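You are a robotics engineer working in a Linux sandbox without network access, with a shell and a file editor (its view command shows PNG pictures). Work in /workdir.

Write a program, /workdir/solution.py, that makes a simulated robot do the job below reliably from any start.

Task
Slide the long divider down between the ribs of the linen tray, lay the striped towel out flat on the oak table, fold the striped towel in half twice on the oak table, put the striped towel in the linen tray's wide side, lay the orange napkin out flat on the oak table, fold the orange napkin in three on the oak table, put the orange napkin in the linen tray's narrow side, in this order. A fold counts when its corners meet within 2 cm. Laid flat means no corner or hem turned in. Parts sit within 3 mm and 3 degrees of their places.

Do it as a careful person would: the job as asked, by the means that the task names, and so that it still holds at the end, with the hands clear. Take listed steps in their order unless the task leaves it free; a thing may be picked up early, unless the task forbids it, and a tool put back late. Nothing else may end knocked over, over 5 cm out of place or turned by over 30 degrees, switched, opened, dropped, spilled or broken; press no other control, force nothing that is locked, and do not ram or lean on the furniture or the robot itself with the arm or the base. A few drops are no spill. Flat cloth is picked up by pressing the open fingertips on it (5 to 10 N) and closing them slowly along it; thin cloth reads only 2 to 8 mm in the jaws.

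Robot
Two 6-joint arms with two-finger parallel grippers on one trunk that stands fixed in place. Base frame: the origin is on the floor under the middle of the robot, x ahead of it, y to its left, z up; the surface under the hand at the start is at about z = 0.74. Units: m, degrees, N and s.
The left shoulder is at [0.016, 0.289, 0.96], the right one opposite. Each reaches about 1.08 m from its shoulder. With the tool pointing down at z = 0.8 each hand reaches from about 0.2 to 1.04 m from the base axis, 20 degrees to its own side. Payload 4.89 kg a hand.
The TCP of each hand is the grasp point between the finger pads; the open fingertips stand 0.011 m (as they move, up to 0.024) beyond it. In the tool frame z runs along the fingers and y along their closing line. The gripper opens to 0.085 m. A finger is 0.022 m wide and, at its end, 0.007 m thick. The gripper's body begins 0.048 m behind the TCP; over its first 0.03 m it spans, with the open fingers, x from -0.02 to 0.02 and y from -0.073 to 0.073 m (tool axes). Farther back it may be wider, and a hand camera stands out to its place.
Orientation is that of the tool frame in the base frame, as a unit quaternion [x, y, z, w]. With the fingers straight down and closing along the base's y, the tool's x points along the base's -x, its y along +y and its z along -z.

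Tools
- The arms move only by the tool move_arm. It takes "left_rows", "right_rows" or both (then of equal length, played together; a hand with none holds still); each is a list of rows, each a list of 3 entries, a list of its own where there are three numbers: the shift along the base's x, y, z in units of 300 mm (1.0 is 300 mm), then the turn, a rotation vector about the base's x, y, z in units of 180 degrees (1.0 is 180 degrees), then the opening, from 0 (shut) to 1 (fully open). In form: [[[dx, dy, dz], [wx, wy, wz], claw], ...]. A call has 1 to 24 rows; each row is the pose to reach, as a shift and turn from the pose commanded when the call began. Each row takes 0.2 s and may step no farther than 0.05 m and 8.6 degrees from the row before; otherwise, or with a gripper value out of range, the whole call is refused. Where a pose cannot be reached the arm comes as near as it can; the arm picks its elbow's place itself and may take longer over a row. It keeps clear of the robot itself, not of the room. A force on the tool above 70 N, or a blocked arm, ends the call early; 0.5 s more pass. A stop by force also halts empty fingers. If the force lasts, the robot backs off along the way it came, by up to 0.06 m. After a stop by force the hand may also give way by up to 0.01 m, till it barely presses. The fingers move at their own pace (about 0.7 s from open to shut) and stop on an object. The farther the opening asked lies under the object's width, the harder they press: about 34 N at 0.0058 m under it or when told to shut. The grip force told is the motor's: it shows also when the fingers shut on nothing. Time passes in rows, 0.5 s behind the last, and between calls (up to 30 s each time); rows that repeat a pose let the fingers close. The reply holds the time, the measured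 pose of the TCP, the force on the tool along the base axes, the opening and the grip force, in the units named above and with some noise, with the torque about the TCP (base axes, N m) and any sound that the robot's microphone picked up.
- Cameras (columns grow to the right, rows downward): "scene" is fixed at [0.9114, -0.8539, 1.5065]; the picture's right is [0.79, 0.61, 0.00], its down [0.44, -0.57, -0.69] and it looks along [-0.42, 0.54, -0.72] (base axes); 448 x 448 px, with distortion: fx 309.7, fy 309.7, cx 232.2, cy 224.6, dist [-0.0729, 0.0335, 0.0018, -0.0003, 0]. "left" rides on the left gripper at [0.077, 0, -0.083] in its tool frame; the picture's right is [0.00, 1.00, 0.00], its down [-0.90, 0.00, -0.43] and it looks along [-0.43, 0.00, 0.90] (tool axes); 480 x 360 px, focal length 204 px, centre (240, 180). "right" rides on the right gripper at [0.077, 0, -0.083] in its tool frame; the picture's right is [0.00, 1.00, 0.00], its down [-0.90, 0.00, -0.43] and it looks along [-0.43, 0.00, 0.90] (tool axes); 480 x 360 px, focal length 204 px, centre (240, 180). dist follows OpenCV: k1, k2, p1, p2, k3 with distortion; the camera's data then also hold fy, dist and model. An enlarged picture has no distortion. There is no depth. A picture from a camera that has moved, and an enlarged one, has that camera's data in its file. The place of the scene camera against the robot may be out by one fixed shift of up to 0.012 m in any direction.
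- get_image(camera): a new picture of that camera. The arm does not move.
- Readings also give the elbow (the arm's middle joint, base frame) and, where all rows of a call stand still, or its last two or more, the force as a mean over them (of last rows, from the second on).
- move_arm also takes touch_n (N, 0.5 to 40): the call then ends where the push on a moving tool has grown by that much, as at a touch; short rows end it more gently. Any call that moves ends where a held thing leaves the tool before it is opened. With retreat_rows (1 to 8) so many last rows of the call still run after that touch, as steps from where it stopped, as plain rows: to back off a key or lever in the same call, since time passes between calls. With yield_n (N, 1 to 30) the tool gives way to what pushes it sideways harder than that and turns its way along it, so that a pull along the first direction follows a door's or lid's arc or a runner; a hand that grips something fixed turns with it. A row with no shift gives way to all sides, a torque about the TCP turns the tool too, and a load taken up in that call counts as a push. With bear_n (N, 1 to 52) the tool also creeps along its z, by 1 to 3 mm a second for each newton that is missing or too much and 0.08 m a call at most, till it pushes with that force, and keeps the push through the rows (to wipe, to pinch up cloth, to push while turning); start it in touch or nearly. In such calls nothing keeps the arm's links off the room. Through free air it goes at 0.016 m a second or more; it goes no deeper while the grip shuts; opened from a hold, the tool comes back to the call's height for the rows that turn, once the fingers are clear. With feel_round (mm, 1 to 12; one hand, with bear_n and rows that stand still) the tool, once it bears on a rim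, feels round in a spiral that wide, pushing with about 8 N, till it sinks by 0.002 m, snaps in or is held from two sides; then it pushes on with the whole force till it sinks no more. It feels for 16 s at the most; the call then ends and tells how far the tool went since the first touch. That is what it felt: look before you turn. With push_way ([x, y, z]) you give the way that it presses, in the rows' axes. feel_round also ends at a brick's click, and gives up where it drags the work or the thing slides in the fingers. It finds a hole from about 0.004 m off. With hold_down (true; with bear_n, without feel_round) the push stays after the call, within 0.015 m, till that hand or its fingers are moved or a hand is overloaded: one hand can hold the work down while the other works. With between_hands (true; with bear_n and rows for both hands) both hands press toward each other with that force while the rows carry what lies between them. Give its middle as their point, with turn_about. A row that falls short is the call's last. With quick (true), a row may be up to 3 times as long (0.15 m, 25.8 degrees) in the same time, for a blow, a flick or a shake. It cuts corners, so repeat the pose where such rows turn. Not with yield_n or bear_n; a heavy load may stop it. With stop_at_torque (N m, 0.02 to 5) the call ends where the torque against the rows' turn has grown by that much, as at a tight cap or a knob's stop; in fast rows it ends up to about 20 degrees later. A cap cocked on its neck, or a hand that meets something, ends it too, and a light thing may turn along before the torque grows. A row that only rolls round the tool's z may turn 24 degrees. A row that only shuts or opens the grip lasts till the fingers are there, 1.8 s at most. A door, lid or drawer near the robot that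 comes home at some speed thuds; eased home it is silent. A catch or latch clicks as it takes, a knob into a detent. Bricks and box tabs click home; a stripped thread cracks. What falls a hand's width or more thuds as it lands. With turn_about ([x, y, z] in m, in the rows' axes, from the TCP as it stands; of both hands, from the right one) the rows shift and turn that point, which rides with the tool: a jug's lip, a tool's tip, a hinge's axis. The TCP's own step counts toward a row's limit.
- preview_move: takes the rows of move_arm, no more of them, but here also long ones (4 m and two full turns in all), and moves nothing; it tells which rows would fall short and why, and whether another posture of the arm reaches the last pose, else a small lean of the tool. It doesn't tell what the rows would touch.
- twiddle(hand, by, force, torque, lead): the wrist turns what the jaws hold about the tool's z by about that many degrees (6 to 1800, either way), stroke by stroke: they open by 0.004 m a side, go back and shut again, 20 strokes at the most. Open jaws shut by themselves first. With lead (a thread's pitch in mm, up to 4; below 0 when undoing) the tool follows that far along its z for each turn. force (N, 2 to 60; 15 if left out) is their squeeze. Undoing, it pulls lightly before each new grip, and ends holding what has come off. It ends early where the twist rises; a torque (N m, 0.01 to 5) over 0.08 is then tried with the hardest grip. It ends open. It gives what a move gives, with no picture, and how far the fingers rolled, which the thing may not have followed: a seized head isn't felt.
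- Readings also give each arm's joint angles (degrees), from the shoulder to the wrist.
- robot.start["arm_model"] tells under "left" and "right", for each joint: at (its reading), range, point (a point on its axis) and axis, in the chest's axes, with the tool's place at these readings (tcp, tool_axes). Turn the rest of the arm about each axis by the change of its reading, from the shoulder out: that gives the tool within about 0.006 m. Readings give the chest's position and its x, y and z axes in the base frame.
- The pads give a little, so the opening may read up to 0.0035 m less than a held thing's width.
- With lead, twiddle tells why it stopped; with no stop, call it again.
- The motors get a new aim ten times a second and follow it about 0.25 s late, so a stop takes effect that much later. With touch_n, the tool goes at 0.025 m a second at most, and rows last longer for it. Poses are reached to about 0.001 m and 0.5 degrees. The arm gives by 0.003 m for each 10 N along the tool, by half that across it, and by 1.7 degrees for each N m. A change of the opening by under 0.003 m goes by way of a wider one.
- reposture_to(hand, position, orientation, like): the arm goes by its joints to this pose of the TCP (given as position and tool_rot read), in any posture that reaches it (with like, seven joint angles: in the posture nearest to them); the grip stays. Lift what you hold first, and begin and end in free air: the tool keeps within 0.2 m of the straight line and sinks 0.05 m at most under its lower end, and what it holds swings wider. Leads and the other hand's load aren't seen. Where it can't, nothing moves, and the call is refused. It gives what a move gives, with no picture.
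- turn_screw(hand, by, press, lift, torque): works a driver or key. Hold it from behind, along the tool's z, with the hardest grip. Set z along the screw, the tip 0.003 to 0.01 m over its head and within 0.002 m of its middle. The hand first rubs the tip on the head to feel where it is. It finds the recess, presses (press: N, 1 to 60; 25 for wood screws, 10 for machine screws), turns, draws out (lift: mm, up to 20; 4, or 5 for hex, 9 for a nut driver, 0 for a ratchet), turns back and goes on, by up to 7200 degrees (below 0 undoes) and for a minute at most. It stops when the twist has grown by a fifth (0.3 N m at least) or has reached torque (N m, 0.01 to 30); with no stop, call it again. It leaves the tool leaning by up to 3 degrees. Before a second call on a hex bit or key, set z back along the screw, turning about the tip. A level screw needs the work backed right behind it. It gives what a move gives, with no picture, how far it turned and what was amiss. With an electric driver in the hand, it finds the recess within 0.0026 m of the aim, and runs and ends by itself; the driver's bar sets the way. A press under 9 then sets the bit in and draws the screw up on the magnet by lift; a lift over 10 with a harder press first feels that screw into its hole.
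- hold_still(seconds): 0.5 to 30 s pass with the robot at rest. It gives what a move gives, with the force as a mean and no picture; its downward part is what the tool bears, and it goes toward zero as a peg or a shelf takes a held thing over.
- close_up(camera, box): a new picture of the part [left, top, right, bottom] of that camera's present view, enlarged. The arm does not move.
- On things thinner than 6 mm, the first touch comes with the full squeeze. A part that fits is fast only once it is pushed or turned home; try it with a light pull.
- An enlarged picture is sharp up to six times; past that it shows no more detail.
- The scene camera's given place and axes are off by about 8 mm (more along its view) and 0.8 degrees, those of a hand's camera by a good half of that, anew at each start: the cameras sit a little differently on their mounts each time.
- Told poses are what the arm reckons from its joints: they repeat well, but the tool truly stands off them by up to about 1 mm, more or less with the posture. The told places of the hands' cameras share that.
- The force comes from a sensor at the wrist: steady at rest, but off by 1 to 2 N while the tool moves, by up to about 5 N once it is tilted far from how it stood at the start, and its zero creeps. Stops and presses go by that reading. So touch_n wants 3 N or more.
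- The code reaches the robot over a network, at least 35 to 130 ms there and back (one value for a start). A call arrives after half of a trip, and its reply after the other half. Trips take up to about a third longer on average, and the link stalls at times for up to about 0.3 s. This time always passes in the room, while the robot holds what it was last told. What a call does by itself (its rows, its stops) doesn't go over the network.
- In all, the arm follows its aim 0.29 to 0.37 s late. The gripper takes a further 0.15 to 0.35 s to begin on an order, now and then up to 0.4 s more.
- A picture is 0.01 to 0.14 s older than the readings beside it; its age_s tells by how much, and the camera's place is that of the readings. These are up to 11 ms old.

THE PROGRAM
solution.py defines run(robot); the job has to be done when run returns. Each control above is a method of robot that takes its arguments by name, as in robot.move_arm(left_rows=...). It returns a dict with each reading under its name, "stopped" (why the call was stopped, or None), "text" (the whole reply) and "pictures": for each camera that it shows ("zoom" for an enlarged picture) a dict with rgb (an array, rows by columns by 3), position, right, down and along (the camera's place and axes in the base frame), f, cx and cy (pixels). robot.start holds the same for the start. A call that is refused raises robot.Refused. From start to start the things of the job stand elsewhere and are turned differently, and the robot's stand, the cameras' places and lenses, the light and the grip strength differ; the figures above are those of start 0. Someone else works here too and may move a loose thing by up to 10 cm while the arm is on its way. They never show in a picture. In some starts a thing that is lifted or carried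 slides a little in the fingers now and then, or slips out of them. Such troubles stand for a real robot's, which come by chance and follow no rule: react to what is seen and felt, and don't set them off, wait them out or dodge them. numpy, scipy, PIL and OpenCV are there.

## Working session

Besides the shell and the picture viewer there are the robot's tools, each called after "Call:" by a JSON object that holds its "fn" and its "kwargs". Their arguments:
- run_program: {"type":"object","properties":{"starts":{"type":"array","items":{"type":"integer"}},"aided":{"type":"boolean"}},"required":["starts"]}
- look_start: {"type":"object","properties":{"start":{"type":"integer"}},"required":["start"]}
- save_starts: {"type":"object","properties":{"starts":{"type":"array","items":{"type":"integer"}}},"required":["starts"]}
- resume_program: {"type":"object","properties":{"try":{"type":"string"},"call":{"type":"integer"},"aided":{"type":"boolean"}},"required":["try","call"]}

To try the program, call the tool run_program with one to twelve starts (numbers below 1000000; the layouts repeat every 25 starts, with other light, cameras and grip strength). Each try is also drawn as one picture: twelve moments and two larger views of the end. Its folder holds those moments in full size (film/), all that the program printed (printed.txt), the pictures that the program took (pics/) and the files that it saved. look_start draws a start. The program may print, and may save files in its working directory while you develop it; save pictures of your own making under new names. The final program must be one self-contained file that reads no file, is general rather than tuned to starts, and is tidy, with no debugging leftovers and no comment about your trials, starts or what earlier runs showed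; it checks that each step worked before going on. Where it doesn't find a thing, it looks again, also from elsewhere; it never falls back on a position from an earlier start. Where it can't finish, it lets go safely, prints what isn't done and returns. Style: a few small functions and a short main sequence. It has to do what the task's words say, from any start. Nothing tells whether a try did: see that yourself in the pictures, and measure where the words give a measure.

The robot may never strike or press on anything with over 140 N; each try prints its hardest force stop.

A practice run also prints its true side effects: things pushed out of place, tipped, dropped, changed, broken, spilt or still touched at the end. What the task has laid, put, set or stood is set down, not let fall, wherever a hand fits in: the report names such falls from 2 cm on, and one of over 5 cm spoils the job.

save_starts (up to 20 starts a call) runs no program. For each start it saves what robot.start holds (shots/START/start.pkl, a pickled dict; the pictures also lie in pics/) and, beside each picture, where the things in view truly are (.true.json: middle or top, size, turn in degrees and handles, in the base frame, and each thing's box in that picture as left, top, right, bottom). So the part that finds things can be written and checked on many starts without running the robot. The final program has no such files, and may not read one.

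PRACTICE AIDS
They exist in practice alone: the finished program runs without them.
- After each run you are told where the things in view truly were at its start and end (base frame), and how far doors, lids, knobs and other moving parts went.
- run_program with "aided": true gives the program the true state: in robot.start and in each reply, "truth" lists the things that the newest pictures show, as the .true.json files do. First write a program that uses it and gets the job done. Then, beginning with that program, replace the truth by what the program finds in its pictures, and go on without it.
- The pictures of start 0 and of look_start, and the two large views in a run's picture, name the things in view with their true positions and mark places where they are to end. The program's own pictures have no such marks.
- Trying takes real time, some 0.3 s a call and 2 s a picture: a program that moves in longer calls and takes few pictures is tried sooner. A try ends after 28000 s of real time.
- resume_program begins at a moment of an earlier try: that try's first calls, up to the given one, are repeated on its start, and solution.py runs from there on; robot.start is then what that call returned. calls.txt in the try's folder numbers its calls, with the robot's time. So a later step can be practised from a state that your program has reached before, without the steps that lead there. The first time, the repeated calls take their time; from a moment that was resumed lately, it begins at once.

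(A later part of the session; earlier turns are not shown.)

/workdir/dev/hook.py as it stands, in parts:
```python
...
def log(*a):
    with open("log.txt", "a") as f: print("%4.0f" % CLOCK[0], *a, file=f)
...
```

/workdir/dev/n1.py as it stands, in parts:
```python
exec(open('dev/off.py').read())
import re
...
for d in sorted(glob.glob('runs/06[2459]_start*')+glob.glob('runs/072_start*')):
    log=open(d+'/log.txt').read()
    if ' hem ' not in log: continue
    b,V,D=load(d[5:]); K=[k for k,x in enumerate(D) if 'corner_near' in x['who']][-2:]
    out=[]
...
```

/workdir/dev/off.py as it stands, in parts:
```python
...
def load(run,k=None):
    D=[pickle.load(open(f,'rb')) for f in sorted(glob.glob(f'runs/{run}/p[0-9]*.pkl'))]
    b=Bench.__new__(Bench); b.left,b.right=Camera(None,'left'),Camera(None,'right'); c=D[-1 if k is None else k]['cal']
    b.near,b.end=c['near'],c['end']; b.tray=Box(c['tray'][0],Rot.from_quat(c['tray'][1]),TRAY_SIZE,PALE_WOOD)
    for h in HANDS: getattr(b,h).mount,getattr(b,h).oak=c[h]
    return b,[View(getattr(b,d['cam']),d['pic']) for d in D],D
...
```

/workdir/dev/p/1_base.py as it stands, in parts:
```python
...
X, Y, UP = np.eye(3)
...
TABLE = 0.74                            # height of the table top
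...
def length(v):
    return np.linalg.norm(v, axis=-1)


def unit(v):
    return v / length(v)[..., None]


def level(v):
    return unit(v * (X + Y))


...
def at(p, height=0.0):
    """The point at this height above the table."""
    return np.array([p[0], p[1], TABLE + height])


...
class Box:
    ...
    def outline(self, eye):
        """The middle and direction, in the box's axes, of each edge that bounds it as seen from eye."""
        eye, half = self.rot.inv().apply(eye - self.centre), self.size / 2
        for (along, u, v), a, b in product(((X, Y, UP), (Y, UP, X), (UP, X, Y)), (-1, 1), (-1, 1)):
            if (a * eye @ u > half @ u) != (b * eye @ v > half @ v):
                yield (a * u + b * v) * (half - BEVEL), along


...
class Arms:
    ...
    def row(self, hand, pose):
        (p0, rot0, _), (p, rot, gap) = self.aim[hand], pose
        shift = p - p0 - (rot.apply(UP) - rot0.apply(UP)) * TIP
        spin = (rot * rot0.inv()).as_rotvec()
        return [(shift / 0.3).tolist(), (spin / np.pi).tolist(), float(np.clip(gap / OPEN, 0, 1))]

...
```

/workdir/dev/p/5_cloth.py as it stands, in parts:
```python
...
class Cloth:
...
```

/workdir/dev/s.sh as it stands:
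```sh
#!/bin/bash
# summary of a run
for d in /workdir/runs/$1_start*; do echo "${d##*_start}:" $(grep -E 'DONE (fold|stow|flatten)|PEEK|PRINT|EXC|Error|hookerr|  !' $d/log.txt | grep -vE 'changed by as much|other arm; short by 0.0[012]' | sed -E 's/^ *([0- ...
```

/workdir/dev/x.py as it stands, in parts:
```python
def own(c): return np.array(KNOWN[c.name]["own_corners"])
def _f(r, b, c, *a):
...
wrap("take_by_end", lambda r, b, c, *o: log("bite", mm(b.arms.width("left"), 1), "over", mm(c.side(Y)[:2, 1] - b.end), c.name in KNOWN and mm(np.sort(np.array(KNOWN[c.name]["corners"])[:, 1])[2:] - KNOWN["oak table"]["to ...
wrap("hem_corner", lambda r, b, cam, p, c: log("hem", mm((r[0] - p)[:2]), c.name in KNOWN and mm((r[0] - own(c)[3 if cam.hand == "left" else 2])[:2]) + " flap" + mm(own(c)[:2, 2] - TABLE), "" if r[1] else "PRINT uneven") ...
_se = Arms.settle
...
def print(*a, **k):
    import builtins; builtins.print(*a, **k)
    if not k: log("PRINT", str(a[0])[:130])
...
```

Call:
{"fn": "run_program", "kwargs": {"starts": [50,52,54,55,57,59,61,62,63,64,65,66], "aided": true}}

```text
start 50: the program ran to its end; ended at 783 s after 476 calls; force stops 0; side effects: none; picture: runs/076_start50/film.png
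truly, at the start (base frame, m): linen tray middle [0.591, 0.185, 0.762], turned -92.0 degrees; long divider middle [0.626, 0.418, 0.777], turned 0.0 degrees; striped towel middle [0.74, -0.418, 0.745], its own corners [[0.664, -0.274, 0.741], [0.654, -0.557, 0.741], [0.856, -0.56, 0.741], [0.835, -0.274, 0.741]], 48% lying open; oak table top [0.58, 0.02, 0.74], turned -90.0 degrees; linen tray's wide side top [0.593, 0.256, 0.745], turned -92.0 degrees; orange napkin middle [0.71, -0.145, 0.748], its own corners [[0.571, -0.144, 0.742], [0.813, -0.228, 0.741], [0.861, -0.11, 0.741], [0.604, -0.048, 0.741]], 45% lying open; linen tray's narrow side top [0.589, 0.084, 0.745], turned -92.0 degrees; divider stand middle [0.626, 0.418, 0.755], turned 0.0 degrees
truly, at the end (base frame, m): linen tray middle [0.592, 0.186, 0.762], turned -91.0 degrees; long divider middle [0.591, 0.156, 0.77], turned -1.0 degrees; striped towel middle [0.585, 0.261, 0.75], its own corners [[0.478, 0.327, 0.753], [0.481, 0.326, 0.75], [0.471, 0.322, 0.747], [0.475, 0.325, 0.746]], 27% lying open; oak table top [0.58, 0.02, 0.74], turned -90.0 degrees; linen tray's wide side top [0.593, 0.257, 0.745], turned -91.0 degrees; orange napkin middle [0.595, 0.091, 0.748], its own corners [[0.456, 0.047, 0.759], [0.725, 0.058, 0.761], [0.739, 0.135, 0.746], [0.461, 0.139, 0.746]], 39% lying open; linen tray's narrow side top [0.589, 0.085, 0.745], turned -91.0 degrees; teal t-shirt middle [0.389, -0.759, 0.773], its own corners (two of the hem, then the upper outer ends) [[0.434, -0.753, 0.743], [0.393, -0.746, 0.741], [0.342, -0.686, 0.741], [0.408, -0.861, 0.741]], the middle of its top edge [0.335, -0.773, 0.747], 21% lying open; folded yellow t-shirt middle [0.665, -0.754, 0.771], turned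 -89.0 degrees; folded yellow t-shirt middle [0.675, -0.75, 0.75], turned -91.0 degrees
Trying again: the divider slipped out of the fingers.
Trying again: the divider is not gripped.
The job is done.

start 52: the program ran to its end; ended at 739 s after 412 calls; force stops 0; side effects: none; picture: runs/076_start52/film.png
truly, at the start (base frame, m): linen tray middle [0.662, 0.382, 0.762], turned -88.0 degrees; long divider middle [0.684, 0.641, 0.777], turned 2.0 degrees; striped towel middle [0.83, -0.22, 0.745], its own corners [[0.747, -0.079, 0.741], [0.749, -0.364, 0.741], [0.952, -0.356, 0.741], [0.918, -0.072, 0.741]], 48% lying open; oak table top [0.63, 0.22, 0.74], turned -90.0 degrees; linen tray's wide side top [0.66, 0.453, 0.745], turned -88.0 degrees; orange napkin middle [0.849, 0.046, 0.744], its own corners [[0.712, 0.045, 0.741], [0.965, -0.018, 0.741], [0.994, 0.108, 0.741], [0.734, 0.134, 0.741]], 52% lying open; linen tray's narrow side top [0.665, 0.281, 0.745], turned -88.0 degrees; divider stand middle [0.684, 0.641, 0.755], turned 2.0 degrees
truly, at the end (base frame, m): linen tray middle [0.661, 0.381, 0.762], turned -88.0 degrees; long divider middle [0.662, 0.351, 0.77], turned 2.0 degrees; striped towel middle [0.646, 0.453, 0.749], its own corners [[0.534, 0.51, 0.755], [0.536, 0.51, 0.749], [0.53, 0.511, 0.747], [0.534, 0.513, 0.746]], 26% lying open; oak table top [0.63, 0.22, 0.74], turned -90.0 degrees; linen tray's wide side top [0.658, 0.452, 0.745], turned -88.0 degrees; orange napkin middle [0.677, 0.267, 0.749], its own corners [[0.538, 0.227, 0.76], [0.811, 0.226, 0.763], [0.814, 0.309, 0.746], [0.537, 0.316, 0.746]], 37% lying open; linen tray's narrow side top [0.665, 0.28, 0.745], turned -88.0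 degrees; teal t-shirt middle [0.439, -0.559, 0.773], its own corners (two of the hem, then the upper outer ends) [[0.484, -0.553, 0.743], [0.443, -0.547, 0.741], [0.392, -0.487, 0.741], [0.458, -0.661, 0.741]], the middle of its top edge [0.385, -0.573, 0.747], 21% lying open; folded yellow t-shirt middle [0.715, -0.555, 0.771], turned -89.0 degrees; folded yellow t-shirt middle [0.725, -0.551, 0.75], turned -91.0 degrees
The job is done.

start 54: the program ran to its end; ended at 689 s after 398 calls; force stops 0; side effects: none; picture: runs/076_start54/film.png
truly, at the start (base frame, m): linen tray middle [0.746, 0.24, 0.762], turned -91.0 degrees; long divider middle [0.794, 0.512, 0.777], turned 10.0 degrees; striped towel middle [0.931, -0.379, 0.745], its own corners [[0.862, -0.232, 0.741], [0.838, -0.513, 0.741], [1.039, -0.526, 0.741], [1.032, -0.24, 0.741]], 48% lying open; oak table top [0.73, 0.07, 0.74], turned -90.0 degrees; linen tray's wide side top [0.747, 0.311, 0.745], turned -91.0 degrees; orange napkin middle [0.899, -0.093, 0.744], its own corners [[0.763, -0.097, 0.741], [1.018, -0.153, 0.741], [1.043, -0.026, 0.741], [0.78, -0.009, 0.741]], 52% lying open; linen tray's narrow side top [0.745, 0.139, 0.745], turned -91.0 degrees; teal t-shirt middle [0.539, -0.709, 0.773], its own corners (two of the hem, then the upper outer ends) [[0.584, -0.703, 0.743], [0.543, -0.696, 0.741], [0.492, -0.636, 0.741], [0.558, -0.811, 0.741]], the middle of its top edge [0.485, -0.723, 0.747], 21% lying open; divider stand middle [0.794, 0.512, 0.755], turned 10.0 degrees
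truly, at the end (base frame, m): linen tray middle [0.746, 0.24, 0.762], turned -90.0 degrees; long divider middle [0.746, 0.21, 0.77], turned 0.0 degrees; striped towel middle [0.732, 0.312, 0.751], its own corners [[0.624, 0.384, 0.748], [0.628, 0.355, 0.749], [0.616, 0.371, 0.747], [0.63, 0.384, 0.746]], 26% lying open; oak table top [0.73, 0.07, 0.74], turned -90.0 degrees; linen tray's wide side top [0.747, 0.311, 0.745], turned -90.0 degrees; orange napkin middle [0.753, 0.136, 0.748], its own corners [[0.616, 0.098, 0.768], [0.883, 0.09, 0.756], [0.893, 0.188, 0.746], [0.616, 0.184, 0.746]], 37% lying open; linen tray's narrow side top [0.745, 0.139, 0.745], turned -90.0 degrees; teal t-shirt middle [0.539, -0.709, 0.773], its own corners (two of the hem, then the upper outer ends) [[0.584, -0.703, 0.743], [0.543, -0.696, 0.741], [0.492, -0.636, 0.741], [0.558, -0.811, 0.741]], the middle of its top edge [0.485, -0.723, 0.747], 21% lying open; folded yellow t-shirt middle [0.815, -0.704, 0.771], turned -89.0 degrees; folded yellow t-shirt middle [0.825, -0.7, 0.75], turned -91.0 degrees
Trying again: the striped towel is not pinched well.
The job is done.

start 55: the program ran to its end; ended at 684 s after 406 calls; force stops 0; side effects: none; picture: runs/076_start55/film.png
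truly, at the start (base frame, m): linen tray middle [0.619, 0.294, 0.762], turned -88.0 degrees; long divider middle [0.621, 0.555, 0.777], turned 7.0 degrees; striped towel middle [0.739, -0.323, 0.745], its own corners [[0.673, -0.175, 0.741], [0.64, -0.459, 0.741], [0.848, -0.472, 0.741], [0.842, -0.186, 0.741]], 49% lying open; oak table top [0.58, 0.12, 0.74], turned -90.0 degrees; linen tray's wide side top [0.617, 0.365, 0.745], turned -88.0 degrees; orange napkin middle [0.796, -0.032, 0.744], its own corners [[0.66, -0.022, 0.741], [0.907, -0.104, 0.741], [0.946, 0.018, 0.741], [0.688, 0.065, 0.741]], 52% lying open; linen tray's narrow side top [0.623, 0.193, 0.745], turned -88.0 degrees; divider stand middle [0.621, 0.555, 0.755], turned 7.0 degrees
truly, at the end (base frame, m): linen tray middle [0.619, 0.295, 0.762], turned -88.0 degrees; long divider middle [0.621, 0.265, 0.77], turned 2.0 degrees; striped towel middle [0.61, 0.373, 0.75], its own corners [[0.498, 0.429, 0.753], [0.503, 0.432, 0.749], [0.489, 0.424, 0.748], [0.495, 0.425, 0.746]], 27% lying open; oak table top [0.58, 0.12, 0.74], turned -90.0 degrees; linen tray's wide side top [0.616, 0.366, 0.745], turned -88.0 degrees; orange napkin middle [0.63, 0.191, 0.749], its own corners [[0.489, 0.156, 0.763], [0.763, 0.153, 0.763], [0.772, 0.232, 0.746], [0.492, 0.235, 0.746]], 38% lying open; linen tray's narrow side top [0.622, 0.195, 0.745], turned -88.0 degrees; teal t-shirt middle [0.389, -0.659, 0.773], its own corners (two of the hem, then the upper outer ends) [[0.434, -0.653, 0.743], [0.393, -0.647, 0.741], [0.342, -0.587, 0.741], [0.408, -0.761, 0.741]], the middle of its top edge [0.335, -0.673, 0.747], 21% lying open; folded yellow t-shirt middle [0.665, -0.655, 0.771], turned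 -89.0 degrees; folded yellow t-shirt middle [0.675, -0.651, 0.75], turned -91.0 degrees
The job is done.

start 57: the program ran to its end; ended at 717 s after 421 calls; force stops 0; side effects: none; picture: runs/076_start57/film.png
truly, at the start (base frame, m): linen tray middle [0.711, 0.226, 0.762], turned -96.0 degrees; long divider middle [0.727, 0.478, 0.777], turned 3.0 degrees; striped towel middle [0.834, -0.368, 0.745], its own corners [[0.759, -0.225, 0.741], [0.748, -0.507, 0.741], [0.95, -0.51, 0.741], [0.929, -0.224, 0.741]], 48% lying open; oak table top [0.68, 0.07, 0.74], turned -90.0 degrees; linen tray's wide side top [0.719, 0.296, 0.745], turned -96.0 degrees; orange napkin middle [0.842, -0.115, 0.744], its own corners [[0.716, -0.165, 0.741], [0.973, -0.13, 0.741], [0.955, -0.004, 0.741], [0.702, -0.075, 0.741]], 52% lying open; linen tray's narrow side top [0.7, 0.125, 0.745], turned -96.0 degrees; divider stand middle [0.727, 0.478, 0.755], turned 3.0 degrees
truly, at the end (base frame, m): linen tray middle [0.71, 0.227, 0.762], turned -96.0 degrees; long divider middle [0.708, 0.197, 0.77], turned -6.0 degrees; striped towel middle [0.71, 0.3, 0.749], its own corners [[0.609, 0.374, 0.753], [0.612, 0.374, 0.749], [0.603, 0.374, 0.748], [0.607, 0.373, 0.746]], 27% lying open; oak table top [0.68, 0.07, 0.74], turned -90.0 degrees; linen tray's wide side top [0.718, 0.298, 0.745], turned -96.0 degrees; orange napkin middle [0.706, 0.131, 0.748], its own corners [[0.566, 0.085, 0.746], [0.837, 0.092, 0.752], [0.854, 0.156, 0.747], [0.578, 0.195, 0.746]], 40% lying open; linen tray's narrow side top [0.699, 0.127, 0.745], turned -96.0 degrees; teal t-shirt middle [0.489, -0.709, 0.773], its own corners (two of the hem, then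 the upper outer ends) [[0.534, -0.703, 0.743], [0.493, -0.696, 0.741], [0.442, -0.636, 0.741], [0.508, -0.811, 0.741]], the middle of its top edge [0.435, -0.723, 0.747], 21% lying open; folded yellow t-shirt middle [0.765, -0.704, 0.771], turned -89.0 degrees; folded yellow t-shirt middle [0.775, -0.7, 0.75], turned -91.0 degrees
The job is done.

start 59: the program ran to its end; ended at 665 s after 385 calls; force stops 0; side effects: none; picture: runs/076_start59/film.png
truly, at the start (base frame, m): linen tray middle [0.712, 0.38, 0.762], turned -92.0 degrees; long divider middle [0.732, 0.618, 0.777], turned 0.0 degrees; striped towel middle [0.886, -0.227, 0.745], its own corners [[0.815, -0.082, 0.741], [0.799, -0.368, 0.741], [1.001, -0.37, 0.741], [0.983, -0.084, 0.741]], 49% lying open; oak table top [0.68, 0.22, 0.74], turned -90.0 degrees; linen tray's wide side top [0.715, 0.451, 0.745], turned -92.0 degrees; orange napkin middle [0.83, 0.066, 0.747], its own corners [[0.714, -0.011, 0.742], [0.962, 0.057, 0.741], [0.935, 0.179, 0.741], [0.689, 0.085, 0.741]], 46% lying open; linen tray's narrow side top [0.708, 0.279, 0.745], turned -92.0 degrees; divider stand middle [0.732, 0.618, 0.755], turned 0.0 degrees; folded yellow t-shirt middle [0.765, -0.555, 0.771], turned -89.0 degrees; folded yellow t-shirt middle [0.775, -0.551, 0.75], turned -91.0 degrees; teal t-shirt middle [0.489, -0.559, 0.773], its own corners (two of the hem, then the upper outer ends) [[0.534, -0.553, 0.743], [0.493, -0.547, 0.741], [0.442, -0.487, 0.741], [0.508, -0.661, 0.741]], the middle of its top edge [0.435, -0.573, 0.747], 21% lying open
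truly, at the end (base frame, m): linen tray middle [0.712, 0.38, 0.762], turned -92.0 degrees; long divider middle [0.711, 0.35, 0.77], turned -2.0 degrees; striped towel middle [0.708, 0.454, 0.75], its own corners [[0.601, 0.519, 0.751], [0.607, 0.519, 0.749], [0.593, 0.517, 0.747], [0.598, 0.521, 0.746]], 27% lying open; oak table top [0.68, 0.22, 0.74], turned -90.0 degrees; linen tray's wide side top [0.715, 0.451, 0.745], turned -92.0 degrees; orange napkin middle [0.717, 0.274, 0.748], its own corners [[0.576, 0.245, 0.765], [0.844, 0.23, 0.762], [0.861, 0.311, 0.747], [0.583, 0.328, 0.746]], 38% lying open; linen tray's narrow side top [0.709, 0.279, 0.745], turned -92.0 degrees; teal t-shirt middle [0.489, -0.559, 0.773], its own corners (two of the hem, then the upper outer ends) [[0.534, -0.553, 0.743], [0.493, -0.547, 0.741], [0.442, -0.487, 0.741], [0.508, -0.661, 0.741]], the middle of its top edge [0.435, -0.573, 0.747], 21% lying open; folded yellow t-shirt middle [0.765, -0.555, 0.771], turned -89.0 degrees; folded yellow t-shirt middle [0.775, -0.551, 0.75], turned -91.0 degrees
The job is done.

start 61: the program ran to its end; ended at 901 s after 528 calls; force stops 0; side effects: none; picture: runs/076_start61/film.png
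truly, at the start (base frame, m): linen tray middle [0.593, 0.337, 0.762], turned -91.0 degrees; long divider middle [0.626, 0.596, 0.777], turned 2.0 degrees; striped towel middle [0.777, -0.282, 0.745], its own corners [[0.708, -0.136, 0.741], [0.687, -0.421, 0.741], [0.89, -0.427, 0.741], [0.875, -0.141, 0.741]], 48% lying open; oak table top [0.58, 0.17, 0.74], turned -90.0 degrees; linen tray's wide side top [0.594, 0.408, 0.745], turned -91.0 degrees; orange napkin middle [0.724, -0.026, 0.744], its own corners [[0.587, -0.043, 0.741], [0.846, -0.077, 0.741], [0.861, 0.052, 0.741], [0.599, 0.048, 0.741]], 52% lying open; linen tray's narrow side top [0.59, 0.236, 0.745], turned -91.0 degrees; divider stand middle [0.626, 0.596, 0.755], turned 2.0 degrees
truly, at the end (base frame, m): linen tray middle [0.593, 0.337, 0.762], turned -91.0 degrees; long divider middle [0.593, 0.307, 0.77], turned -1.0 degrees; striped towel middle [0.582, 0.409, 0.749], its own corners [[0.474, 0.471, 0.754], [0.475, 0.473, 0.749], [0.47, 0.475, 0.747], [0.473, 0.478, 0.746]], 27% lying open; oak table top [0.58, 0.17, 0.74], turned -90.0 degrees; linen tray's wide side top [0.594, 0.408, 0.745], turned -91.0 degrees; orange napkin middle [0.6, 0.223, 0.75], its own corners [[0.463, 0.188, 0.749], [0.732, 0.194, 0.752], [0.743, 0.247, 0.746], [0.466, 0.281, 0.746]], 37% lying open; linen tray's narrow side top [0.591, 0.236, 0.745], turned -91.0 degrees; teal t-shirt middle [0.389, -0.609, 0.773], its own corners (two of the hem, then the upper outer ends) [[0.434, -0.603, 0.743], [0.393, -0.597, 0.741], [0.342, -0.537, 0.741], [0.408, -0.711, 0.741]], the middle of its top edge [0.335, -0.623, 0.747], 21% lying open; folded yellow t-shirt middle [0.665, -0.605, 0.771], turned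 -89.0 degrees; folded yellow t-shirt middle [0.675, -0.601, 0.75], turned -91.0 degrees
The job is done.

start 62: the program ran to its end; ended at 880 s after 506 calls; force stops 0; side effects: none; picture: runs/076_start62/film.png
truly, at the start (base frame, m): linen tray middle [0.663, 0.286, 0.762], turned -87.0 degrees; long divider middle [0.693, 0.541, 0.777], turned 6.0 degrees; striped towel middle [0.83, -0.32, 0.745], its own corners [[0.751, -0.177, 0.741], [0.747, -0.463, 0.741], [0.947, -0.46, 0.741], [0.922, -0.174, 0.741]], 49% lying open; oak table top [0.63, 0.12, 0.74], turned -90.0 degrees; linen tray's wide side top [0.659, 0.357, 0.745], turned -87.0 degrees; orange napkin middle [0.867, -0.045, 0.747], its own corners [[0.732, -0.075, 0.741], [0.987, -0.103, 0.741], [1.004, 0.028, 0.741], [0.741, 0.023, 0.741]], 46% lying open; linen tray's narrow side top [0.668, 0.185, 0.745], turned -87.0 degrees; divider stand middle [0.693, 0.541, 0.755], turned 6.0 degrees; folded yellow t-shirt middle [0.715, -0.654, 0.771], turned -89.0 degrees; folded yellow t-shirt middle [0.725, -0.65, 0.75], turned -91.0 degrees
truly, at the end (base frame, m): linen tray middle [0.662, 0.286, 0.762], turned -87.0 degrees; long divider middle [0.664, 0.256, 0.77], turned 3.0 degrees; striped towel middle [0.642, 0.358, 0.749], its own corners [[0.529, 0.417, 0.755], [0.529, 0.414, 0.749], [0.529, 0.413, 0.747], [0.535, 0.414, 0.746]], 27% lying open; oak table top [0.63, 0.12, 0.74], turned -90.0 degrees; linen tray's wide side top [0.658, 0.357, 0.745], turned -87.0 degrees; orange napkin middle [0.672, 0.183, 0.748], its own corners [[0.533, 0.138, 0.761], [0.805, 0.142, 0.764], [0.811, 0.23, 0.746], [0.532, 0.224, 0.746]], 37% lying open; linen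 tray's narrow side top [0.667, 0.186, 0.745], turned -87.0 degrees; teal t-shirt middle [0.439, -0.659, 0.773], its own corners (two of the hem, then the upper outer ends) [[0.484, -0.653, 0.743], [0.443, -0.646, 0.741], [0.392, -0.586, 0.741], [0.458, -0.761, 0.741]], the middle of its top edge [0.385, -0.673, 0.747], 21% lying open; folded yellow t-shirt middle [0.715, -0.654, 0.771], turned -89.0 degrees; folded yellow t-shirt middle [0.725, -0.65, 0.75], turned -91.0 degrees
The job is done.

start 63: the program ran to its end; ended at 657 s after 380 calls; force stops 0; side effects: none; picture: runs/076_start63/film.png
truly, at the start (base frame, m): linen tray middle [0.689, 0.194, 0.762], turned -90.0 degrees; long divider middle [0.675, 0.433, 0.777], turned 3.0 degrees; striped towel middle [0.827, -0.424, 0.745], its own corners [[0.757, -0.278, 0.741], [0.736, -0.561, 0.741], [0.937, -0.571, 0.741], [0.927, -0.284, 0.741]], 49% lying open; oak table top [0.63, 0.02, 0.74], turned -90.0 degrees; linen tray's wide side top [0.689, 0.265, 0.745], turned -90.0 degrees; orange napkin middle [0.853, -0.177, 0.744], its own corners [[0.72, -0.208, 0.741], [0.981, -0.213, 0.741], [0.981, -0.084, 0.741], [0.721, -0.118, 0.741]], 52% lying open; linen tray's narrow side top [0.688, 0.093, 0.745], turned -90.0 degrees; divider stand middle [0.675, 0.433, 0.755], turned 3.0 degrees; teal t-shirt middle [0.439, -0.759, 0.773], its own corners (two of the hem, then the upper outer ends) [[0.484, -0.753, 0.743], [0.443, -0.747, 0.741], [0.392, -0.687, 0.741], [0.458, -0.861, 0.741]], the middle of its top edge [0.385, -0.773, 0.747], 21% lying open
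truly, at the end (base frame, m): linen tray middle [0.689, 0.198, 0.762], turned -90.0 degrees; long divider middle [0.689, 0.167, 0.77], turned 0.0 degrees; striped towel middle [0.676, 0.274, 0.75], its own corners [[0.572, 0.335, 0.755], [0.578, 0.338, 0.749], [0.554, 0.334, 0.748], [0.558, 0.335, 0.746]], 27% lying open; oak table top [0.63, 0.02, 0.74], turned -90.0 degrees; linen tray's wide side top [0.689, 0.269, 0.745], turned -90.0 degrees; orange napkin middle [0.699, 0.088, 0.748], its own corners [[0.557, 0.059, 0.762], [0.822, 0.031, 0.747], [0.84, 0.138, 0.746], [0.562, 0.136, 0.746]], 38% lying open; linen tray's narrow side top [0.689, 0.097, 0.745], turned -90.0 degrees; teal t-shirt middle [0.439, -0.759, 0.773], its own corners (two of the hem, then the upper outer ends) [[0.484, -0.753, 0.743], [0.443, -0.747, 0.741], [0.392, -0.687, 0.741], [0.458, -0.861, 0.741]], the middle of its top edge [0.385, -0.773, 0.747], 21% lying open; folded yellow t-shirt middle [0.715, -0.755, 0.771], turned -89.0 degrees; folded yellow t-shirt middle [0.725, -0.751, 0.75], turned -91.0 degrees
The job is done.

start 64: the program ran to its end; ended at 840 s after 495 calls; force stops 0; side effects: none; picture: runs/076_start64/film.png
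truly, at the start (base frame, m): linen tray middle [0.704, 0.284, 0.762], turned -87.0 degrees; long divider middle [0.755, 0.558, 0.777], turned -4.0 degrees; striped towel middle [0.879, -0.327, 0.745], its own corners [[0.797, -0.188, 0.741], [0.8, -0.471, 0.741], [1.002, -0.462, 0.741], [0.966, -0.179, 0.741]], 48% lying open; oak table top [0.68, 0.12, 0.74], turned -90.0 degrees; linen tray's wide side top [0.7, 0.355, 0.745], turned -87.0 degrees; orange napkin middle [0.869, -0.046, 0.744], its own corners [[0.745, -0.105, 0.741], [1.001, -0.054, 0.741], [0.974, 0.072, 0.741], [0.726, -0.015, 0.741]], 52% lying open; linen tray's narrow side top [0.709, 0.183, 0.745], turned -87.0 degrees; divider stand middle [0.755, 0.558, 0.755], turned -4.0 degrees
truly, at the end (base frame, m): linen tray middle [0.704, 0.283, 0.762], turned -87.0 degrees; long divider middle [0.706, 0.253, 0.77], turned 3.0 degrees; striped towel middle [0.683, 0.355, 0.749], its own corners [[0.572, 0.418, 0.754], [0.571, 0.414, 0.748], [0.57, 0.409, 0.747], [0.574, 0.412, 0.746]], 28% lying open; oak table top [0.68, 0.12, 0.74], turned -90.0 degrees; linen tray's wide side top [0.701, 0.354, 0.745], turned -87.0 degrees; orange napkin middle [0.716, 0.182, 0.748], its own corners [[0.582, 0.123, 0.759], [0.855, 0.159, 0.753], [0.855, 0.231, 0.746], [0.577, 0.224, 0.746]], 39% lying open; linen tray's narrow side top [0.71, 0.182, 0.745], turned -87.0 degrees; teal t-shirt middle [0.489, -0.659, 0.773], its own corners (two of the hem, then the upper outer ends) [[0.534, -0.653, 0.743], [0.493, -0.647, 0.741], [0.442, -0.587, 0.741], [0.508, -0.761, 0.741]], the middle of its top edge [0.435, -0.673, 0.747], 21% lying open; folded yellow t-shirt middle [0.765, -0.655, 0.771], turned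 -89.0 degrees; folded yellow t-shirt middle [0.775, -0.651, 0.75], turned -91.0 degrees
Trying again: the divider slipped out of the fingers.
The job is done.

start 65: the program ran to its end; ended at 765 s after 460 calls; force stops 0; side effects: none; picture: runs/076_start65/film.png
truly, at the start (base frame, m): linen tray middle [0.715, 0.288, 0.762], turned -93.0 degrees; long divider middle [0.733, 0.567, 0.777], turned 6.0 degrees; striped towel middle [0.849, -0.331, 0.745], its own corners [[0.78, -0.185, 0.741], [0.757, -0.467, 0.741], [0.959, -0.478, 0.741], [0.95, -0.192, 0.741]], 49% lying open; oak table top [0.68, 0.12, 0.74], turned -90.0 degrees; linen tray's wide side top [0.718, 0.359, 0.745], turned -93.0 degrees; orange napkin middle [0.835, -0.08, 0.744], its own corners [[0.707, -0.131, 0.741], [0.967, -0.097, 0.741], [0.949, 0.03, 0.741], [0.695, -0.039, 0.741]], 52% lying open; linen tray's narrow side top [0.71, 0.187, 0.745], turned -93.0 degrees; divider stand middle [0.733, 0.567, 0.755], turned 6.0 degrees
truly, at the end (base frame, m): linen tray middle [0.715, 0.288, 0.762], turned -92.0 degrees; long divider middle [0.714, 0.258, 0.77], turned -2.0 degrees; striped towel middle [0.71, 0.359, 0.749], its own corners [[0.604, 0.426, 0.754], [0.606, 0.425, 0.749], [0.6, 0.426, 0.747], [0.603, 0.427, 0.746]], 27% lying open; oak table top [0.68, 0.12, 0.74], turned -90.0 degrees; linen tray's wide side top [0.718, 0.359, 0.745], turned -92.0 degrees; orange napkin middle [0.719, 0.182, 0.749], its own corners [[0.575, 0.154, 0.754], [0.849, 0.135, 0.755], [0.862, 0.205, 0.746], [0.584, 0.235, 0.746]], 37% lying open; linen tray's narrow side top [0.711, 0.187, 0.745], turned -92.0 degrees; teal t-shirt middle [0.489,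 -0.659, 0.773], its own corners (two of the hem, then the upper outer ends) [[0.534, -0.653, 0.743], [0.493, -0.647, 0.741], [0.442, -0.587, 0.741], [0.508, -0.761, 0.741]], the middle of its top edge [0.435, -0.673, 0.747], 21% lying open; folded yellow t-shirt middle [0.765, -0.655, 0.771], turned -89.0 degrees; folded yellow t-shirt middle [0.775, -0.651, 0.75], turned -91.0 degrees
The job is done.

start 66: the program ran to its end; ended at 748 s after 432 calls; force stops 0; side effects: none; picture: runs/076_start66/film.png
truly, at the start (base frame, m): linen tray middle [0.608, 0.237, 0.762], turned -93.0 degrees; long divider middle [0.651, 0.505, 0.777], turned 7.0 degrees; striped towel middle [0.69, -0.384, 0.745], its own corners [[0.62, -0.238, 0.741], [0.598, -0.521, 0.741], [0.799, -0.53, 0.741], [0.79, -0.244, 0.741]], 48% lying open; oak table top [0.58, 0.07, 0.74], turned -90.0 degrees; linen tray's wide side top [0.611, 0.308, 0.745], turned -93.0 degrees; orange napkin middle [0.72, -0.139, 0.744], its own corners [[0.59, -0.184, 0.741], [0.851, -0.162, 0.741], [0.839, -0.035, 0.741], [0.583, -0.091, 0.741]], 52% lying open; linen tray's narrow side top [0.604, 0.136, 0.745], turned -93.0 degrees; divider stand middle [0.651, 0.505, 0.755], turned 7.0 degrees
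truly, at the end (base frame, m): linen tray middle [0.608, 0.239, 0.762], turned -93.0 degrees; long divider middle [0.607, 0.209, 0.77], turned -2.0 degrees; striped towel middle [0.594, 0.315, 0.749], its own corners [[0.489, 0.383, 0.753], [0.492, 0.383, 0.751], [0.479, 0.382, 0.746], [0.488, 0.385, 0.746]], 27% lying open; oak table top [0.58, 0.07, 0.74], turned -90.0 degrees; linen tray's wide side top [0.611, 0.31, 0.745], turned -93.0 degrees; orange napkin middle [0.609, 0.144, 0.748], its own corners [[0.472, 0.099, 0.759], [0.745, 0.108, 0.757], [0.753, 0.179, 0.746], [0.476, 0.199, 0.746]], 38% lying open; linen tray's narrow side top [0.604, 0.138, 0.745], turned -93.0 degrees; teal t-shirt middle [0.389, -0.709, 0.773], its own corners (two of the hem, then the upper outer ends) [[0.434, -0.703, 0.743], [0.393, -0.696, 0.741], [0.342, -0.636, 0.741], [0.408, -0.811, 0.741]], the middle of its top edge [0.335, -0.723, 0.747], 21% lying open; folded yellow t-shirt middle [0.665, -0.704, 0.771], turned -89.0 degrees; folded yellow t-shirt middle [0.675, -0.7, 0.75], turned -91.0 degrees
The job is done.
```

```bash
cd /workdir; bash dev/s.sh 076
```

```text
50: 74 ! stopped in row 8 (left hand): the held thing left the tool CP| 74 Trying again: the divider slipped out of the fingers.| 143 Trying again: the divider is not gripped.|368 fl 1.0|418 F1 E[[-2,-5],[2,-7]]|478 F2 E[[-2,4],[-2,4],[6,2]]max8|grip D[6,2,7,4]|over D[9,6,6,6]|held D[6,4,5,7]|586 stow E[[3,2],[6,1],[-4,-3]]max11 x[-122,101]y[-79,83]top30|674 fl 1.0|704 F3 H[85,91]lat[5,12]in[5,6,0,1]|grip H[86,91]lat[7,12]|over D[89,83]|held H[89,77]lat[-1,14]|783 stow H[92,77]lat[4,13]in[2,9,2,2] x[-131,150]y[-42,52]top22| 783 The job is done.|
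52: 232 fl 1.0|286 F1 E[[-2,-7],[1,-7]]|346 F2 E[[2,5],[1,4],[7,1]]max7|grip D[10,3,7,9]|over D[6,3,4,20]|held D[9,3,2,15]|470 stow E[[0,-3],[2,-3],[-4,-2]]max6 x[-126,95]y[-77,83]top30|560 fl 1.0| 577 hem [8,5] [2,-2] flap[27,18] uneven|660 F3 H[87,101]lat[0,4]in[3,2,1,3]|grip H[80,102]lat[2,4]|over D[86,80]|held H[85,83]lat[-1,0]|739 stow H[89,83]lat[-3,1]in[7,10,-3,-2] x[-129,150]y[-63,42]top24| 739 The job is done.|
54: 220 fl 1.0| 271 Trying again: the striped towel is not pinched well.|315 F1 E[[20,-13],[16,-11]]|376 F2 E[[6,10],[-1,33],[11,15]]max33|grip D[10,20,9,14]|over D[13,22,8,13]|held D[13,22,7,20]|490 stow E[[-6,0],[-1,-29],[-14,-13]]max29 x[-127,97]y[-75,72]top39|580 fl 1.0|610 F3 H[87,90]lat[3,8]in[4,5,0,0]|grip H[84,88]lat[1,9]|over D[84,82]|held H[85,98]lat[0,12]|689 stow H[86,98]lat[1,11]in[5,5,-3,-1] x[-129,148]y[-52,50]top28| 689 The job is done.|
55: 289 fl 1.0|338 F1 E[[-2,-8],[2,-8]]|395 F2 E[[-1,4],[-4,3],[8,1]]max12|grip D[5,6,9,7]|over D[14,16,14,17]|held D[12,9,7,12]|502 stow E[[3,4],[9,6],[-6,0]]max16 x[-125,108]y[-80,88]top29|582 fl 1.0|610 F3 H[83,92]lat[2,3]in[3,6,-2,2]|grip H[75,90]lat[7,4]|over D[75,88]|held H[75,79]lat[-3,8]|684 stow H[79,79]lat[2,8]in[1,8,1,6] x[-133,152]y[-56,43]top27| 684 The job is done.|
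57: 210 fl 1.0|262 F1 E[[0,-7],[2,-8]]|326 F2 E[[1,3],[0,4],[8,2]]max9|grip D[5,3,4,15]|over D[5,2,6,33]|held D[10,4,4,20]|439 stow E[[2,1],[5,1],[-4,1]]max9 x[-124,98]y[-81,79]top31|525 fl 1.0| 542 hem [2,-3] [-1,-1] flap[18,21] uneven|641 F3 H[92,90]lat[-3,2]in[2,3,0,2]|grip H[101,78]lat[-1,7]|over D[110,55]|held H[111,66]lat[-2,8]|717 stow H[111,66]lat[-4,8]in[-2,18,20,2] x[-129,145]y[-58,63]top26| 717 The job is done.|
59: 224 fl 1.0|278 F1 E[[-1,-7],[1,-7]]|340 F2 E[[-2,5],[-5,4],[7,1]]max12|grip D[7,4,9,8]|over D[4,7,6,9]|held D[6,6,5,9]|454 stow E[[3,-2],[9,-2],[-5,-4]]max14 x[-126,101]y[-81,84]top28|552 fl 1.0|583 F3 H[80,96]lat[4,8]in[2,4,1,3]|grip H[77,97]lat[10,9]|over D[79,83]|held H[77,82]lat[0,14]|665 stow H[83,82]lat[2,12]in[7,8,0,0] x[-133,150]y[-49,44]top25| 665 The job is done.|
61: 253 fl 1.0|305 F1 E[[-2,-7],[1,-7]]|363 F2 E[[3,7],[1,6],[6,1]]max7|grip D[6,3,2,12]|over D[3,3,2,16]|held D[12,3,3,18]|477 stow E[[1,-7],[2,-5],[-3,-3]]max7 x[-129,94]y[-77,81]top30|563 fl 1.0| 580 hem [-24,3] [15,-12] flap[1,21] uneven| 644 hem [-8,8] [3,0] flap[3,12] uneven| 723 hem [-16,9] [2,-1] flap[3,14] uneven|826 F3 H[91,70]lat[-9,8]in[0,15,3,4]|grip H[88,70]lat[11,7]|over D[92,51]|held H[91,54]lat[-13,5]|901 stow H[93,54]lat[-8,4]in[2,30,17,2] x[-129,140]y[-67,43]top33| 901 The job is done.|
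62: 206 fl 1.0|258 F1 E[[-2,-8],[1,-8]]|321 F2 E[[8,3],[7,4],[8,-1]]max9|grip D[10,2,5,9]|over D[15,6,6,15]|held D[14,0,2,11]|435 stow E[[-6,4],[-6,1],[-6,0]]max7 x[-128,94]y[-77,81]top28|528 fl 1.0| 546 hem [0,0] [39,17] flap[20,17] uneven| 656 hem [0,0] [40,15] flap[21,20] uneven|786 F3 H[85,97]lat[1,3]in[4,2,2,4]|grip H[74,93]lat[-1,7]|over D[81,77]|held H[82,88]lat[-5,10]|880 stow H[86,88]lat[1,8]in[2,6,-2,2] x[-137,146]y[-53,47]top27| 880 The job is done.|
63: 211 fl 1.0|260 F1 E[[0,-6],[2,-8]]|322 F2 E[[-12,4],[-16,4],[7,2]]max23|grip D[12,9,14,9]|over D[8,12,10,18]|held D[19,13,11,9]|467 stow E[[14,-1],[20,2],[-4,-1]]max24 x[-135,100]y[-77,82]top28|553 fl 1.0|582 F3 H[81,110]lat[8,13]in[5,-2,1,2]|grip H[74,110]lat[13,14]|over D[74,97]|held H[73,107]lat[5,20]|657 stow H[77,107]lat[6,19]in[3,-3,2,6] x[-134,150]y[-65,38]top24| 657 The job is done.|
64: 68 ! stopped in row 7 (left hand): the held thing left the tool CP| 68 Trying again: the divider slipped out of the fingers.|239 fl 1.0|287 F1 E[[-1,-7],[1,-7]]|346 F2 E[[2,-1],[2,1],[6,2]]max6|grip D[6,3,6,7]|over D[49,9,8,19]|held D[17,2,2,14]|457 stow E[[-1,6],[-3,2],[-4,-3]]max9 x[-128,93]y[-79,82]top28|541 fl 0.99| 558 hem [16,-25] [0,-1] flap[42,18] uneven| 558 hem [0,0] [39,22] flap[42,18] uneven| 662 hem [-8,4] [0,-1] flap[76,18] uneven| 662 hem [-6,7] [0,-1] flap[76,18] uneven|765 F3 H[94,79]lat[-7,-3]in[3,9,4,3]|grip H[93,79]lat[-2,-1]|over D[93,71]|held H[96,72]lat[-3,2]|840 stow H[101,72]lat[-2,2]in[1,19,9,0] x[-131,146]y[-51,55]top19| 840 The job is done.|
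65: 221 fl 1.0|274 F1 E[[-1,-7],[2,-6]]|338 F2 E[[1,5],[0,5],[6,1]]max7|grip D[9,4,7,9]|over D[9,6,6,18]|held D[13,5,5,10]|446 stow E[[1,-1],[3,-2],[-3,-1]]max6 x[-125,98]y[-81,77]top28|541 fl 1.0| 557 hem [-32,-16] [1,-2] flap[19,21] uneven|685 F3 H[82,87]lat[1,3]in[0,4,2,5]|grip H[73,87]lat[4,4]|over D[76,68]|held H[74,71]lat[-6,6]|765 stow H[81,71]lat[0,5]in[1,17,11,6] x[-135,144]y[-63,42]top26| 765 The job is done.|
66: 260 fl 1.0|309 F1 E[[-1,-7],[1,-7]]|369 F2 E[[-2,4],[-6,4],[7,1]]max13|grip D[5,4,9,12]|over D[4,3,8,30]|held D[6,6,6,14]|513 stow E[[1,-2],[4,-2],[-9,-3]]max13 x[-135,92]y[-76,83]top30|644 fl 0.99|673 F3 H[95,85]lat[-2,2]in[3,6,1,2]|grip H[94,84]lat[-3,3]|over D[97,62]|held H[97,71]lat[-7,3]|748 stow H[100,71]lat[-3,3]in[0,16,11,2] x[-130,148]y[-46,54]top25| 748 The job is done.|
```

```bash
cd /workdir; cat > dev/n2.py <<'E'
exec(open('dev/off.py').read())
import re
nap=Cloth("orange napkin", orange, 0.277, 0.268)
def tip(v):
    a=v.axes; return v.place-0.077*unit(-0.9*a[1]-0.43*a[2])+0.107*unit(-0.43*a[1]+0.9*a[2])
def own(d): return np.array([x for x in d['truth'] if x['name'][:2]=='or'][0]['own_corners'])
I=lambda a:' '.join('%4d'%round(1000*x) for x in np.ravel(a))
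for r in sys.argv[1:]:
  for d in sorted(glob.glob(f'runs/{r}_start*')):
    b,V,D=load(d[5:]); log=open(d+'/log.txt').read(); P=re.findall(r'(\d+) pinch (\S+)',log)
    for k,x in enumerate(D):
        if ('corner_near' in x['who'] or 'hem_corner' in x['who']) and x['cam']=='left':
            o=own(D[k-2]); o2=own(x); row=[]
            for j,(n,f,s) in enumerate(((0,3,1),(1,2,-1))):
                v=V[k-2+j]; t=at(tip(v)); u=level(o[f]-o[n]); w=np.cross(UP,u)*s; sp=outline(b,v,nap)[0]-t
                row+=[(t-o[n])@u,(o[n]-t)@w,(sp[abs(sp@u)<0.02]@w).max()]
            pw=[p for t,p in P if abs(int(t)-x['t'])<6][0]
            print(d[5:].replace('start','').ljust(6),'L',I(row[:3]),'R',I(row[3:]),'len',I(length(o[[3,2]]-o[[0,1]])),'shear',I((o[[0,1]]-o[[3,2]])[:,1]),pw,'hem',I((o2-o)[[3,2],:2]+[.054,.003]),'flap',I(o2[:2,2]-TABLE))
E
python3 dev/n2.py 069 072 075 076; grep drift runs/076*/log.txt | awk '{print $4,$5}' | sort | awk 'NR%12==0' | tr '\n' ' '; grep -c drift runs/076*/log.txt | tr '\n' ' '
```

```text
069_25 L   92   20   21 R   83   23   31 len  270  280 shear   14   24 [1.9,1.9] hem    3    3   -4    2 flap   20   17
069_30 L   87   17   18 R   78   26   31 len  273  276 shear   13   18 [1.9,1.9] hem   -2    3   -2    3 flap   19   16
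069_33 L   89   17   20 R   82   23   32 len  270  278 shear    4    6 [1.9,1.9] hem    7   -2    0   -7 flap   18   22
069_36 L   88   22   23 R   81   20   26 len  270  279 shear    9   18 [2.3,2.0] hem    1    3   -2    3 flap   21   19
069_39 L   88   22   21 R   82   20   26 len  271  279 shear   12   21 [2.3,2.1] hem    2    4   -1    3 flap   19   19
069_41 L   87   20   22 R   81   23   26 len  270  279 shear    4    9 [2.3,2.0] hem    2    2   -4    1 flap   20   17
069_42 L   88   20   22 R   84   20   26 len  271  279 shear    2    8 [2.5,2.5] hem    2    1   -2    0 flap   19   17
069_43 L   87   22   20 R   80   20   26 len  271  278 shear    8   15 [1.9,1.9] hem    0    3   -5    0 flap   20   19
069_47 L   83   21   23 R   78   22   28 len  268  279 shear   -2   11 [2.1,2.3] hem    1   -1   -9   -2 flap   20   17
069_48 L   85   24   23 R   80   22   24 len  271  277 shear   -3    8 [1.9,1.9] hem   -1    2   -4    1 flap   20   20
069_49 L   88   21   21 R   84   20   28 len  271  277 shear    4   10 [2.4,1.9] hem    0    5    2    0 flap   23   19
072_26 L   91   20   20 R   85   20   24 len  271  265 shear    5    8 [2.0,2.4] hem    4    4   11    2 flap   19   17
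072_28 L   87   17   18 R   78   22   30 len  271  279 shear   10   15 [1.9,1.9] hem    0    2   -6    1 flap   21   16
072_29 L   95   22   22 R   86   23   30 len  271  279 shear    7   13 [1.6,1.9] hem   10  -17  -35  -19 flap   85   21
072_31 L   86   22   22 R   81   18   24 len  269  279 shear   15   20 [2.6,1.9] hem    2    1   -5    1 flap   21   18
072_33 L   93   18   20 R   82   22   27 len  271  276 shear    6   14 [1.5,1.9] hem    9    4   -2    3 flap   15   18
072_34 L   93   22   21 R   82   17   22 len  269  279 shear   18   22 [2.4,2.0] hem    7    2   -5    2 flap   25   16
072_37 L   89   24   21 R   83   18   22 len  270  281 shear   17   21 [2.0,2.0] hem    5   -3  -10   -3 flap   22   19
072_38 L   89   21   21 R   83   20   24 len  270  280 shear   10   12 [2.1,2.1] hem    3    0   -7   -1 flap   20   15
072_42 L   91   19   21 R   80   22   27 len  271  280 shear    6   12 [2.5,1.9] hem    3    1   -5    0 flap   17   17
072_43 L   90   22   21 R   83   18   24 len  271  280 shear   12   18 [1.9,2.2] hem    1    0   -1   -1 flap   19   16
072_46 L   92   20   20 R   85   18   19 len  271  273 shear   16   14 [2.0,2.3] hem    2    2    2    0 flap   20   12
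072_52 L   91   23   23 R   82   21   25 len  270  279 shear    9   14 [2.0,2.4] hem    5    0   -1   -1 flap   17   16
075_29 L   93   21   17 R   86   22   28 len  268  279 shear    3   12 [2.7,1.9] hem   14  -27  -33  -24 flap   23   18
075_29 L   95   22   17 R   88   21   26 len  270  278 shear    6   13 [1.9,1.9] hem    7  -21  -40  -19 flap   18   17
075_29 L   90   23   19 R   89   20   22 len  271  278 shear   -7   -3 [1.9,1.9] hem    0    2    1    1 flap   22   19
076_50 L   88   19   20 R   86   21   28 len  272  279 shear    2   12 [2.0,2.0] hem    2    3    3    1 flap   22   19
076_52 L   94   22   22 R   85   21   27 len  270  278 shear   11   20 [2.0,2.4] hem    8    6    0    4 flap   27   18
076_52 L   91   22   20 R   85   21   24 len  268  276 shear    4   11 [2.4,2.0] hem    7   -1    0   -2 flap   15   21
076_54 L   94   21   20 R   84   20   26 len  271  279 shear   12   18 [2.4,2.4] hem    8    1   -3    1 flap   17   18
076_55 L   93   17   19 R   82   20   23 len  273  278 shear    5    6 [1.9,2.6] hem    5    1   -4   -1 flap   14   19
076_57 L   90   16   17 R   84   24   30 len  269  278 shear    8   16 [2.5,1.9] hem    3   -1    1   -2 flap   18   21
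076_57 L   93   19   19 R   85   22   24 len  270  278 shear    1    8 [1.9,2.5] hem    5    1   -1   -1 flap   18   16
076_59 L   91   22   21 R   86   22   27 len  270  278 shear    5    9 [2.4,2.1] hem   -1    5    2    2 flap   22   19
076_61 L   96   16   17 R   86   22   26 len  271  278 shear   15   14 [1.6,1.9] hem  -37   15   -1   20 flap    1   21
076_61 L   96   20   19 R   83   11   28 len  267  261 shear    3   28 [1.9,2.4] hem   -9    4   -2    3 flap    3   12
076_61 L   96   16   15 R   80   16   32 len  269  259 shear   10   30 [1.9,1.9] hem  -15    7   -9    2 flap    3   14
076_61 L   94   25   25 R   89   19   24 len  272  279 shear  -65  -54 [1.6,2.4] hem    3  -12   -1  -13 flap   82   25
076_62 L   91   23   23 R   87   21   26 len  272  279 shear    7   12 [2.1,2.3] hem    3  -19  -38  -20 flap   20   17
076_62 L   89   22   21 R   86   22   26 len  272  279 shear    9    9 [2.1,2.1] hem    1  -16  -39  -18 flap   21   20
076_62 L   94   22   22 R   87   19   23 len  272  278 shear    9   10 [2.1,2.3] hem    0    4    0   -1 flap   18   18
076_63 L   92   17   21 R   86   24   28 len  270  278 shear    3   10 [2.1,2.7] hem    7   -2   -1   -3 flap   17   32
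076_64 L   93   23   22 R   86   18   26 len  271  278 shear   12   22 [1.6,1.9] hem   18  -26  -39  -23 flap   42   18
076_64 L   89   27   23 R   86   16   21 len  269  281 shear   -2    3 [1.6,1.9] hem   -7    5   -6    5 flap   76   18
076_64 L   87   27   21 R   88   14   17 len  270  280 shear   -8   -4 [1.9,1.9] hem    3    0   -5   -2 flap   19   21
076_65 L   92   21   21 R   89   22   26 len  272  278 shear    6   11 [2.0,2.4] hem    5  -16  -33  -16 flap   18   19
076_65 L   93   20   17 R   85   21   25 len  273  279 shear    9   14 [2.0,2.4] hem   -3    4   -5    4 flap   19   19
076_66 L   88   20   22 R   86   20   23 len  272  279 shear   -7    4 [2.4,2.4] hem    1    1   -1    0 flap   18   20
left [-0.3,-1.1,0.0] left [-0.6,-1.8,1.7] left [-1.2,-1.4,2.1] left [0.1,-0.5,-1.4] left [0.3,-0.4,0.8] left [0.6,0.1,0.5] right [-0.0,0.6,-0.6] right [-0.2,0.4,0.9] right [-0.5,-0.1,-0.7] right [-0.7,0.2,-1.4] right [-0.8,-0.4,-0.1] right [-0.9,0.2,-2.7] right [-1.1,0.3,0.5] right [-1.7,0.2,1.1] right [0.0,-0.9,0.1] right [0.2,-0.4,-0.7] right [0.5,-0.3,1.0] right [0.8,0.4,0.4] runs/076_start50/log.txt:21 runs/076_start52/log.txt:22 runs/076_start54/log.txt:15 runs/076_start55/log.txt:12 runs/076_start57/log.txt:17 runs/076_start59/log.txt:19 runs/076_start61/log.txt:21 runs/076_start62/log.txt:22 runs/076_start63/log.txt:19 runs/076_start64/log.txt:18 runs/076_start65/log.txt:21 runs/076_start66/log.txt:16 
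```

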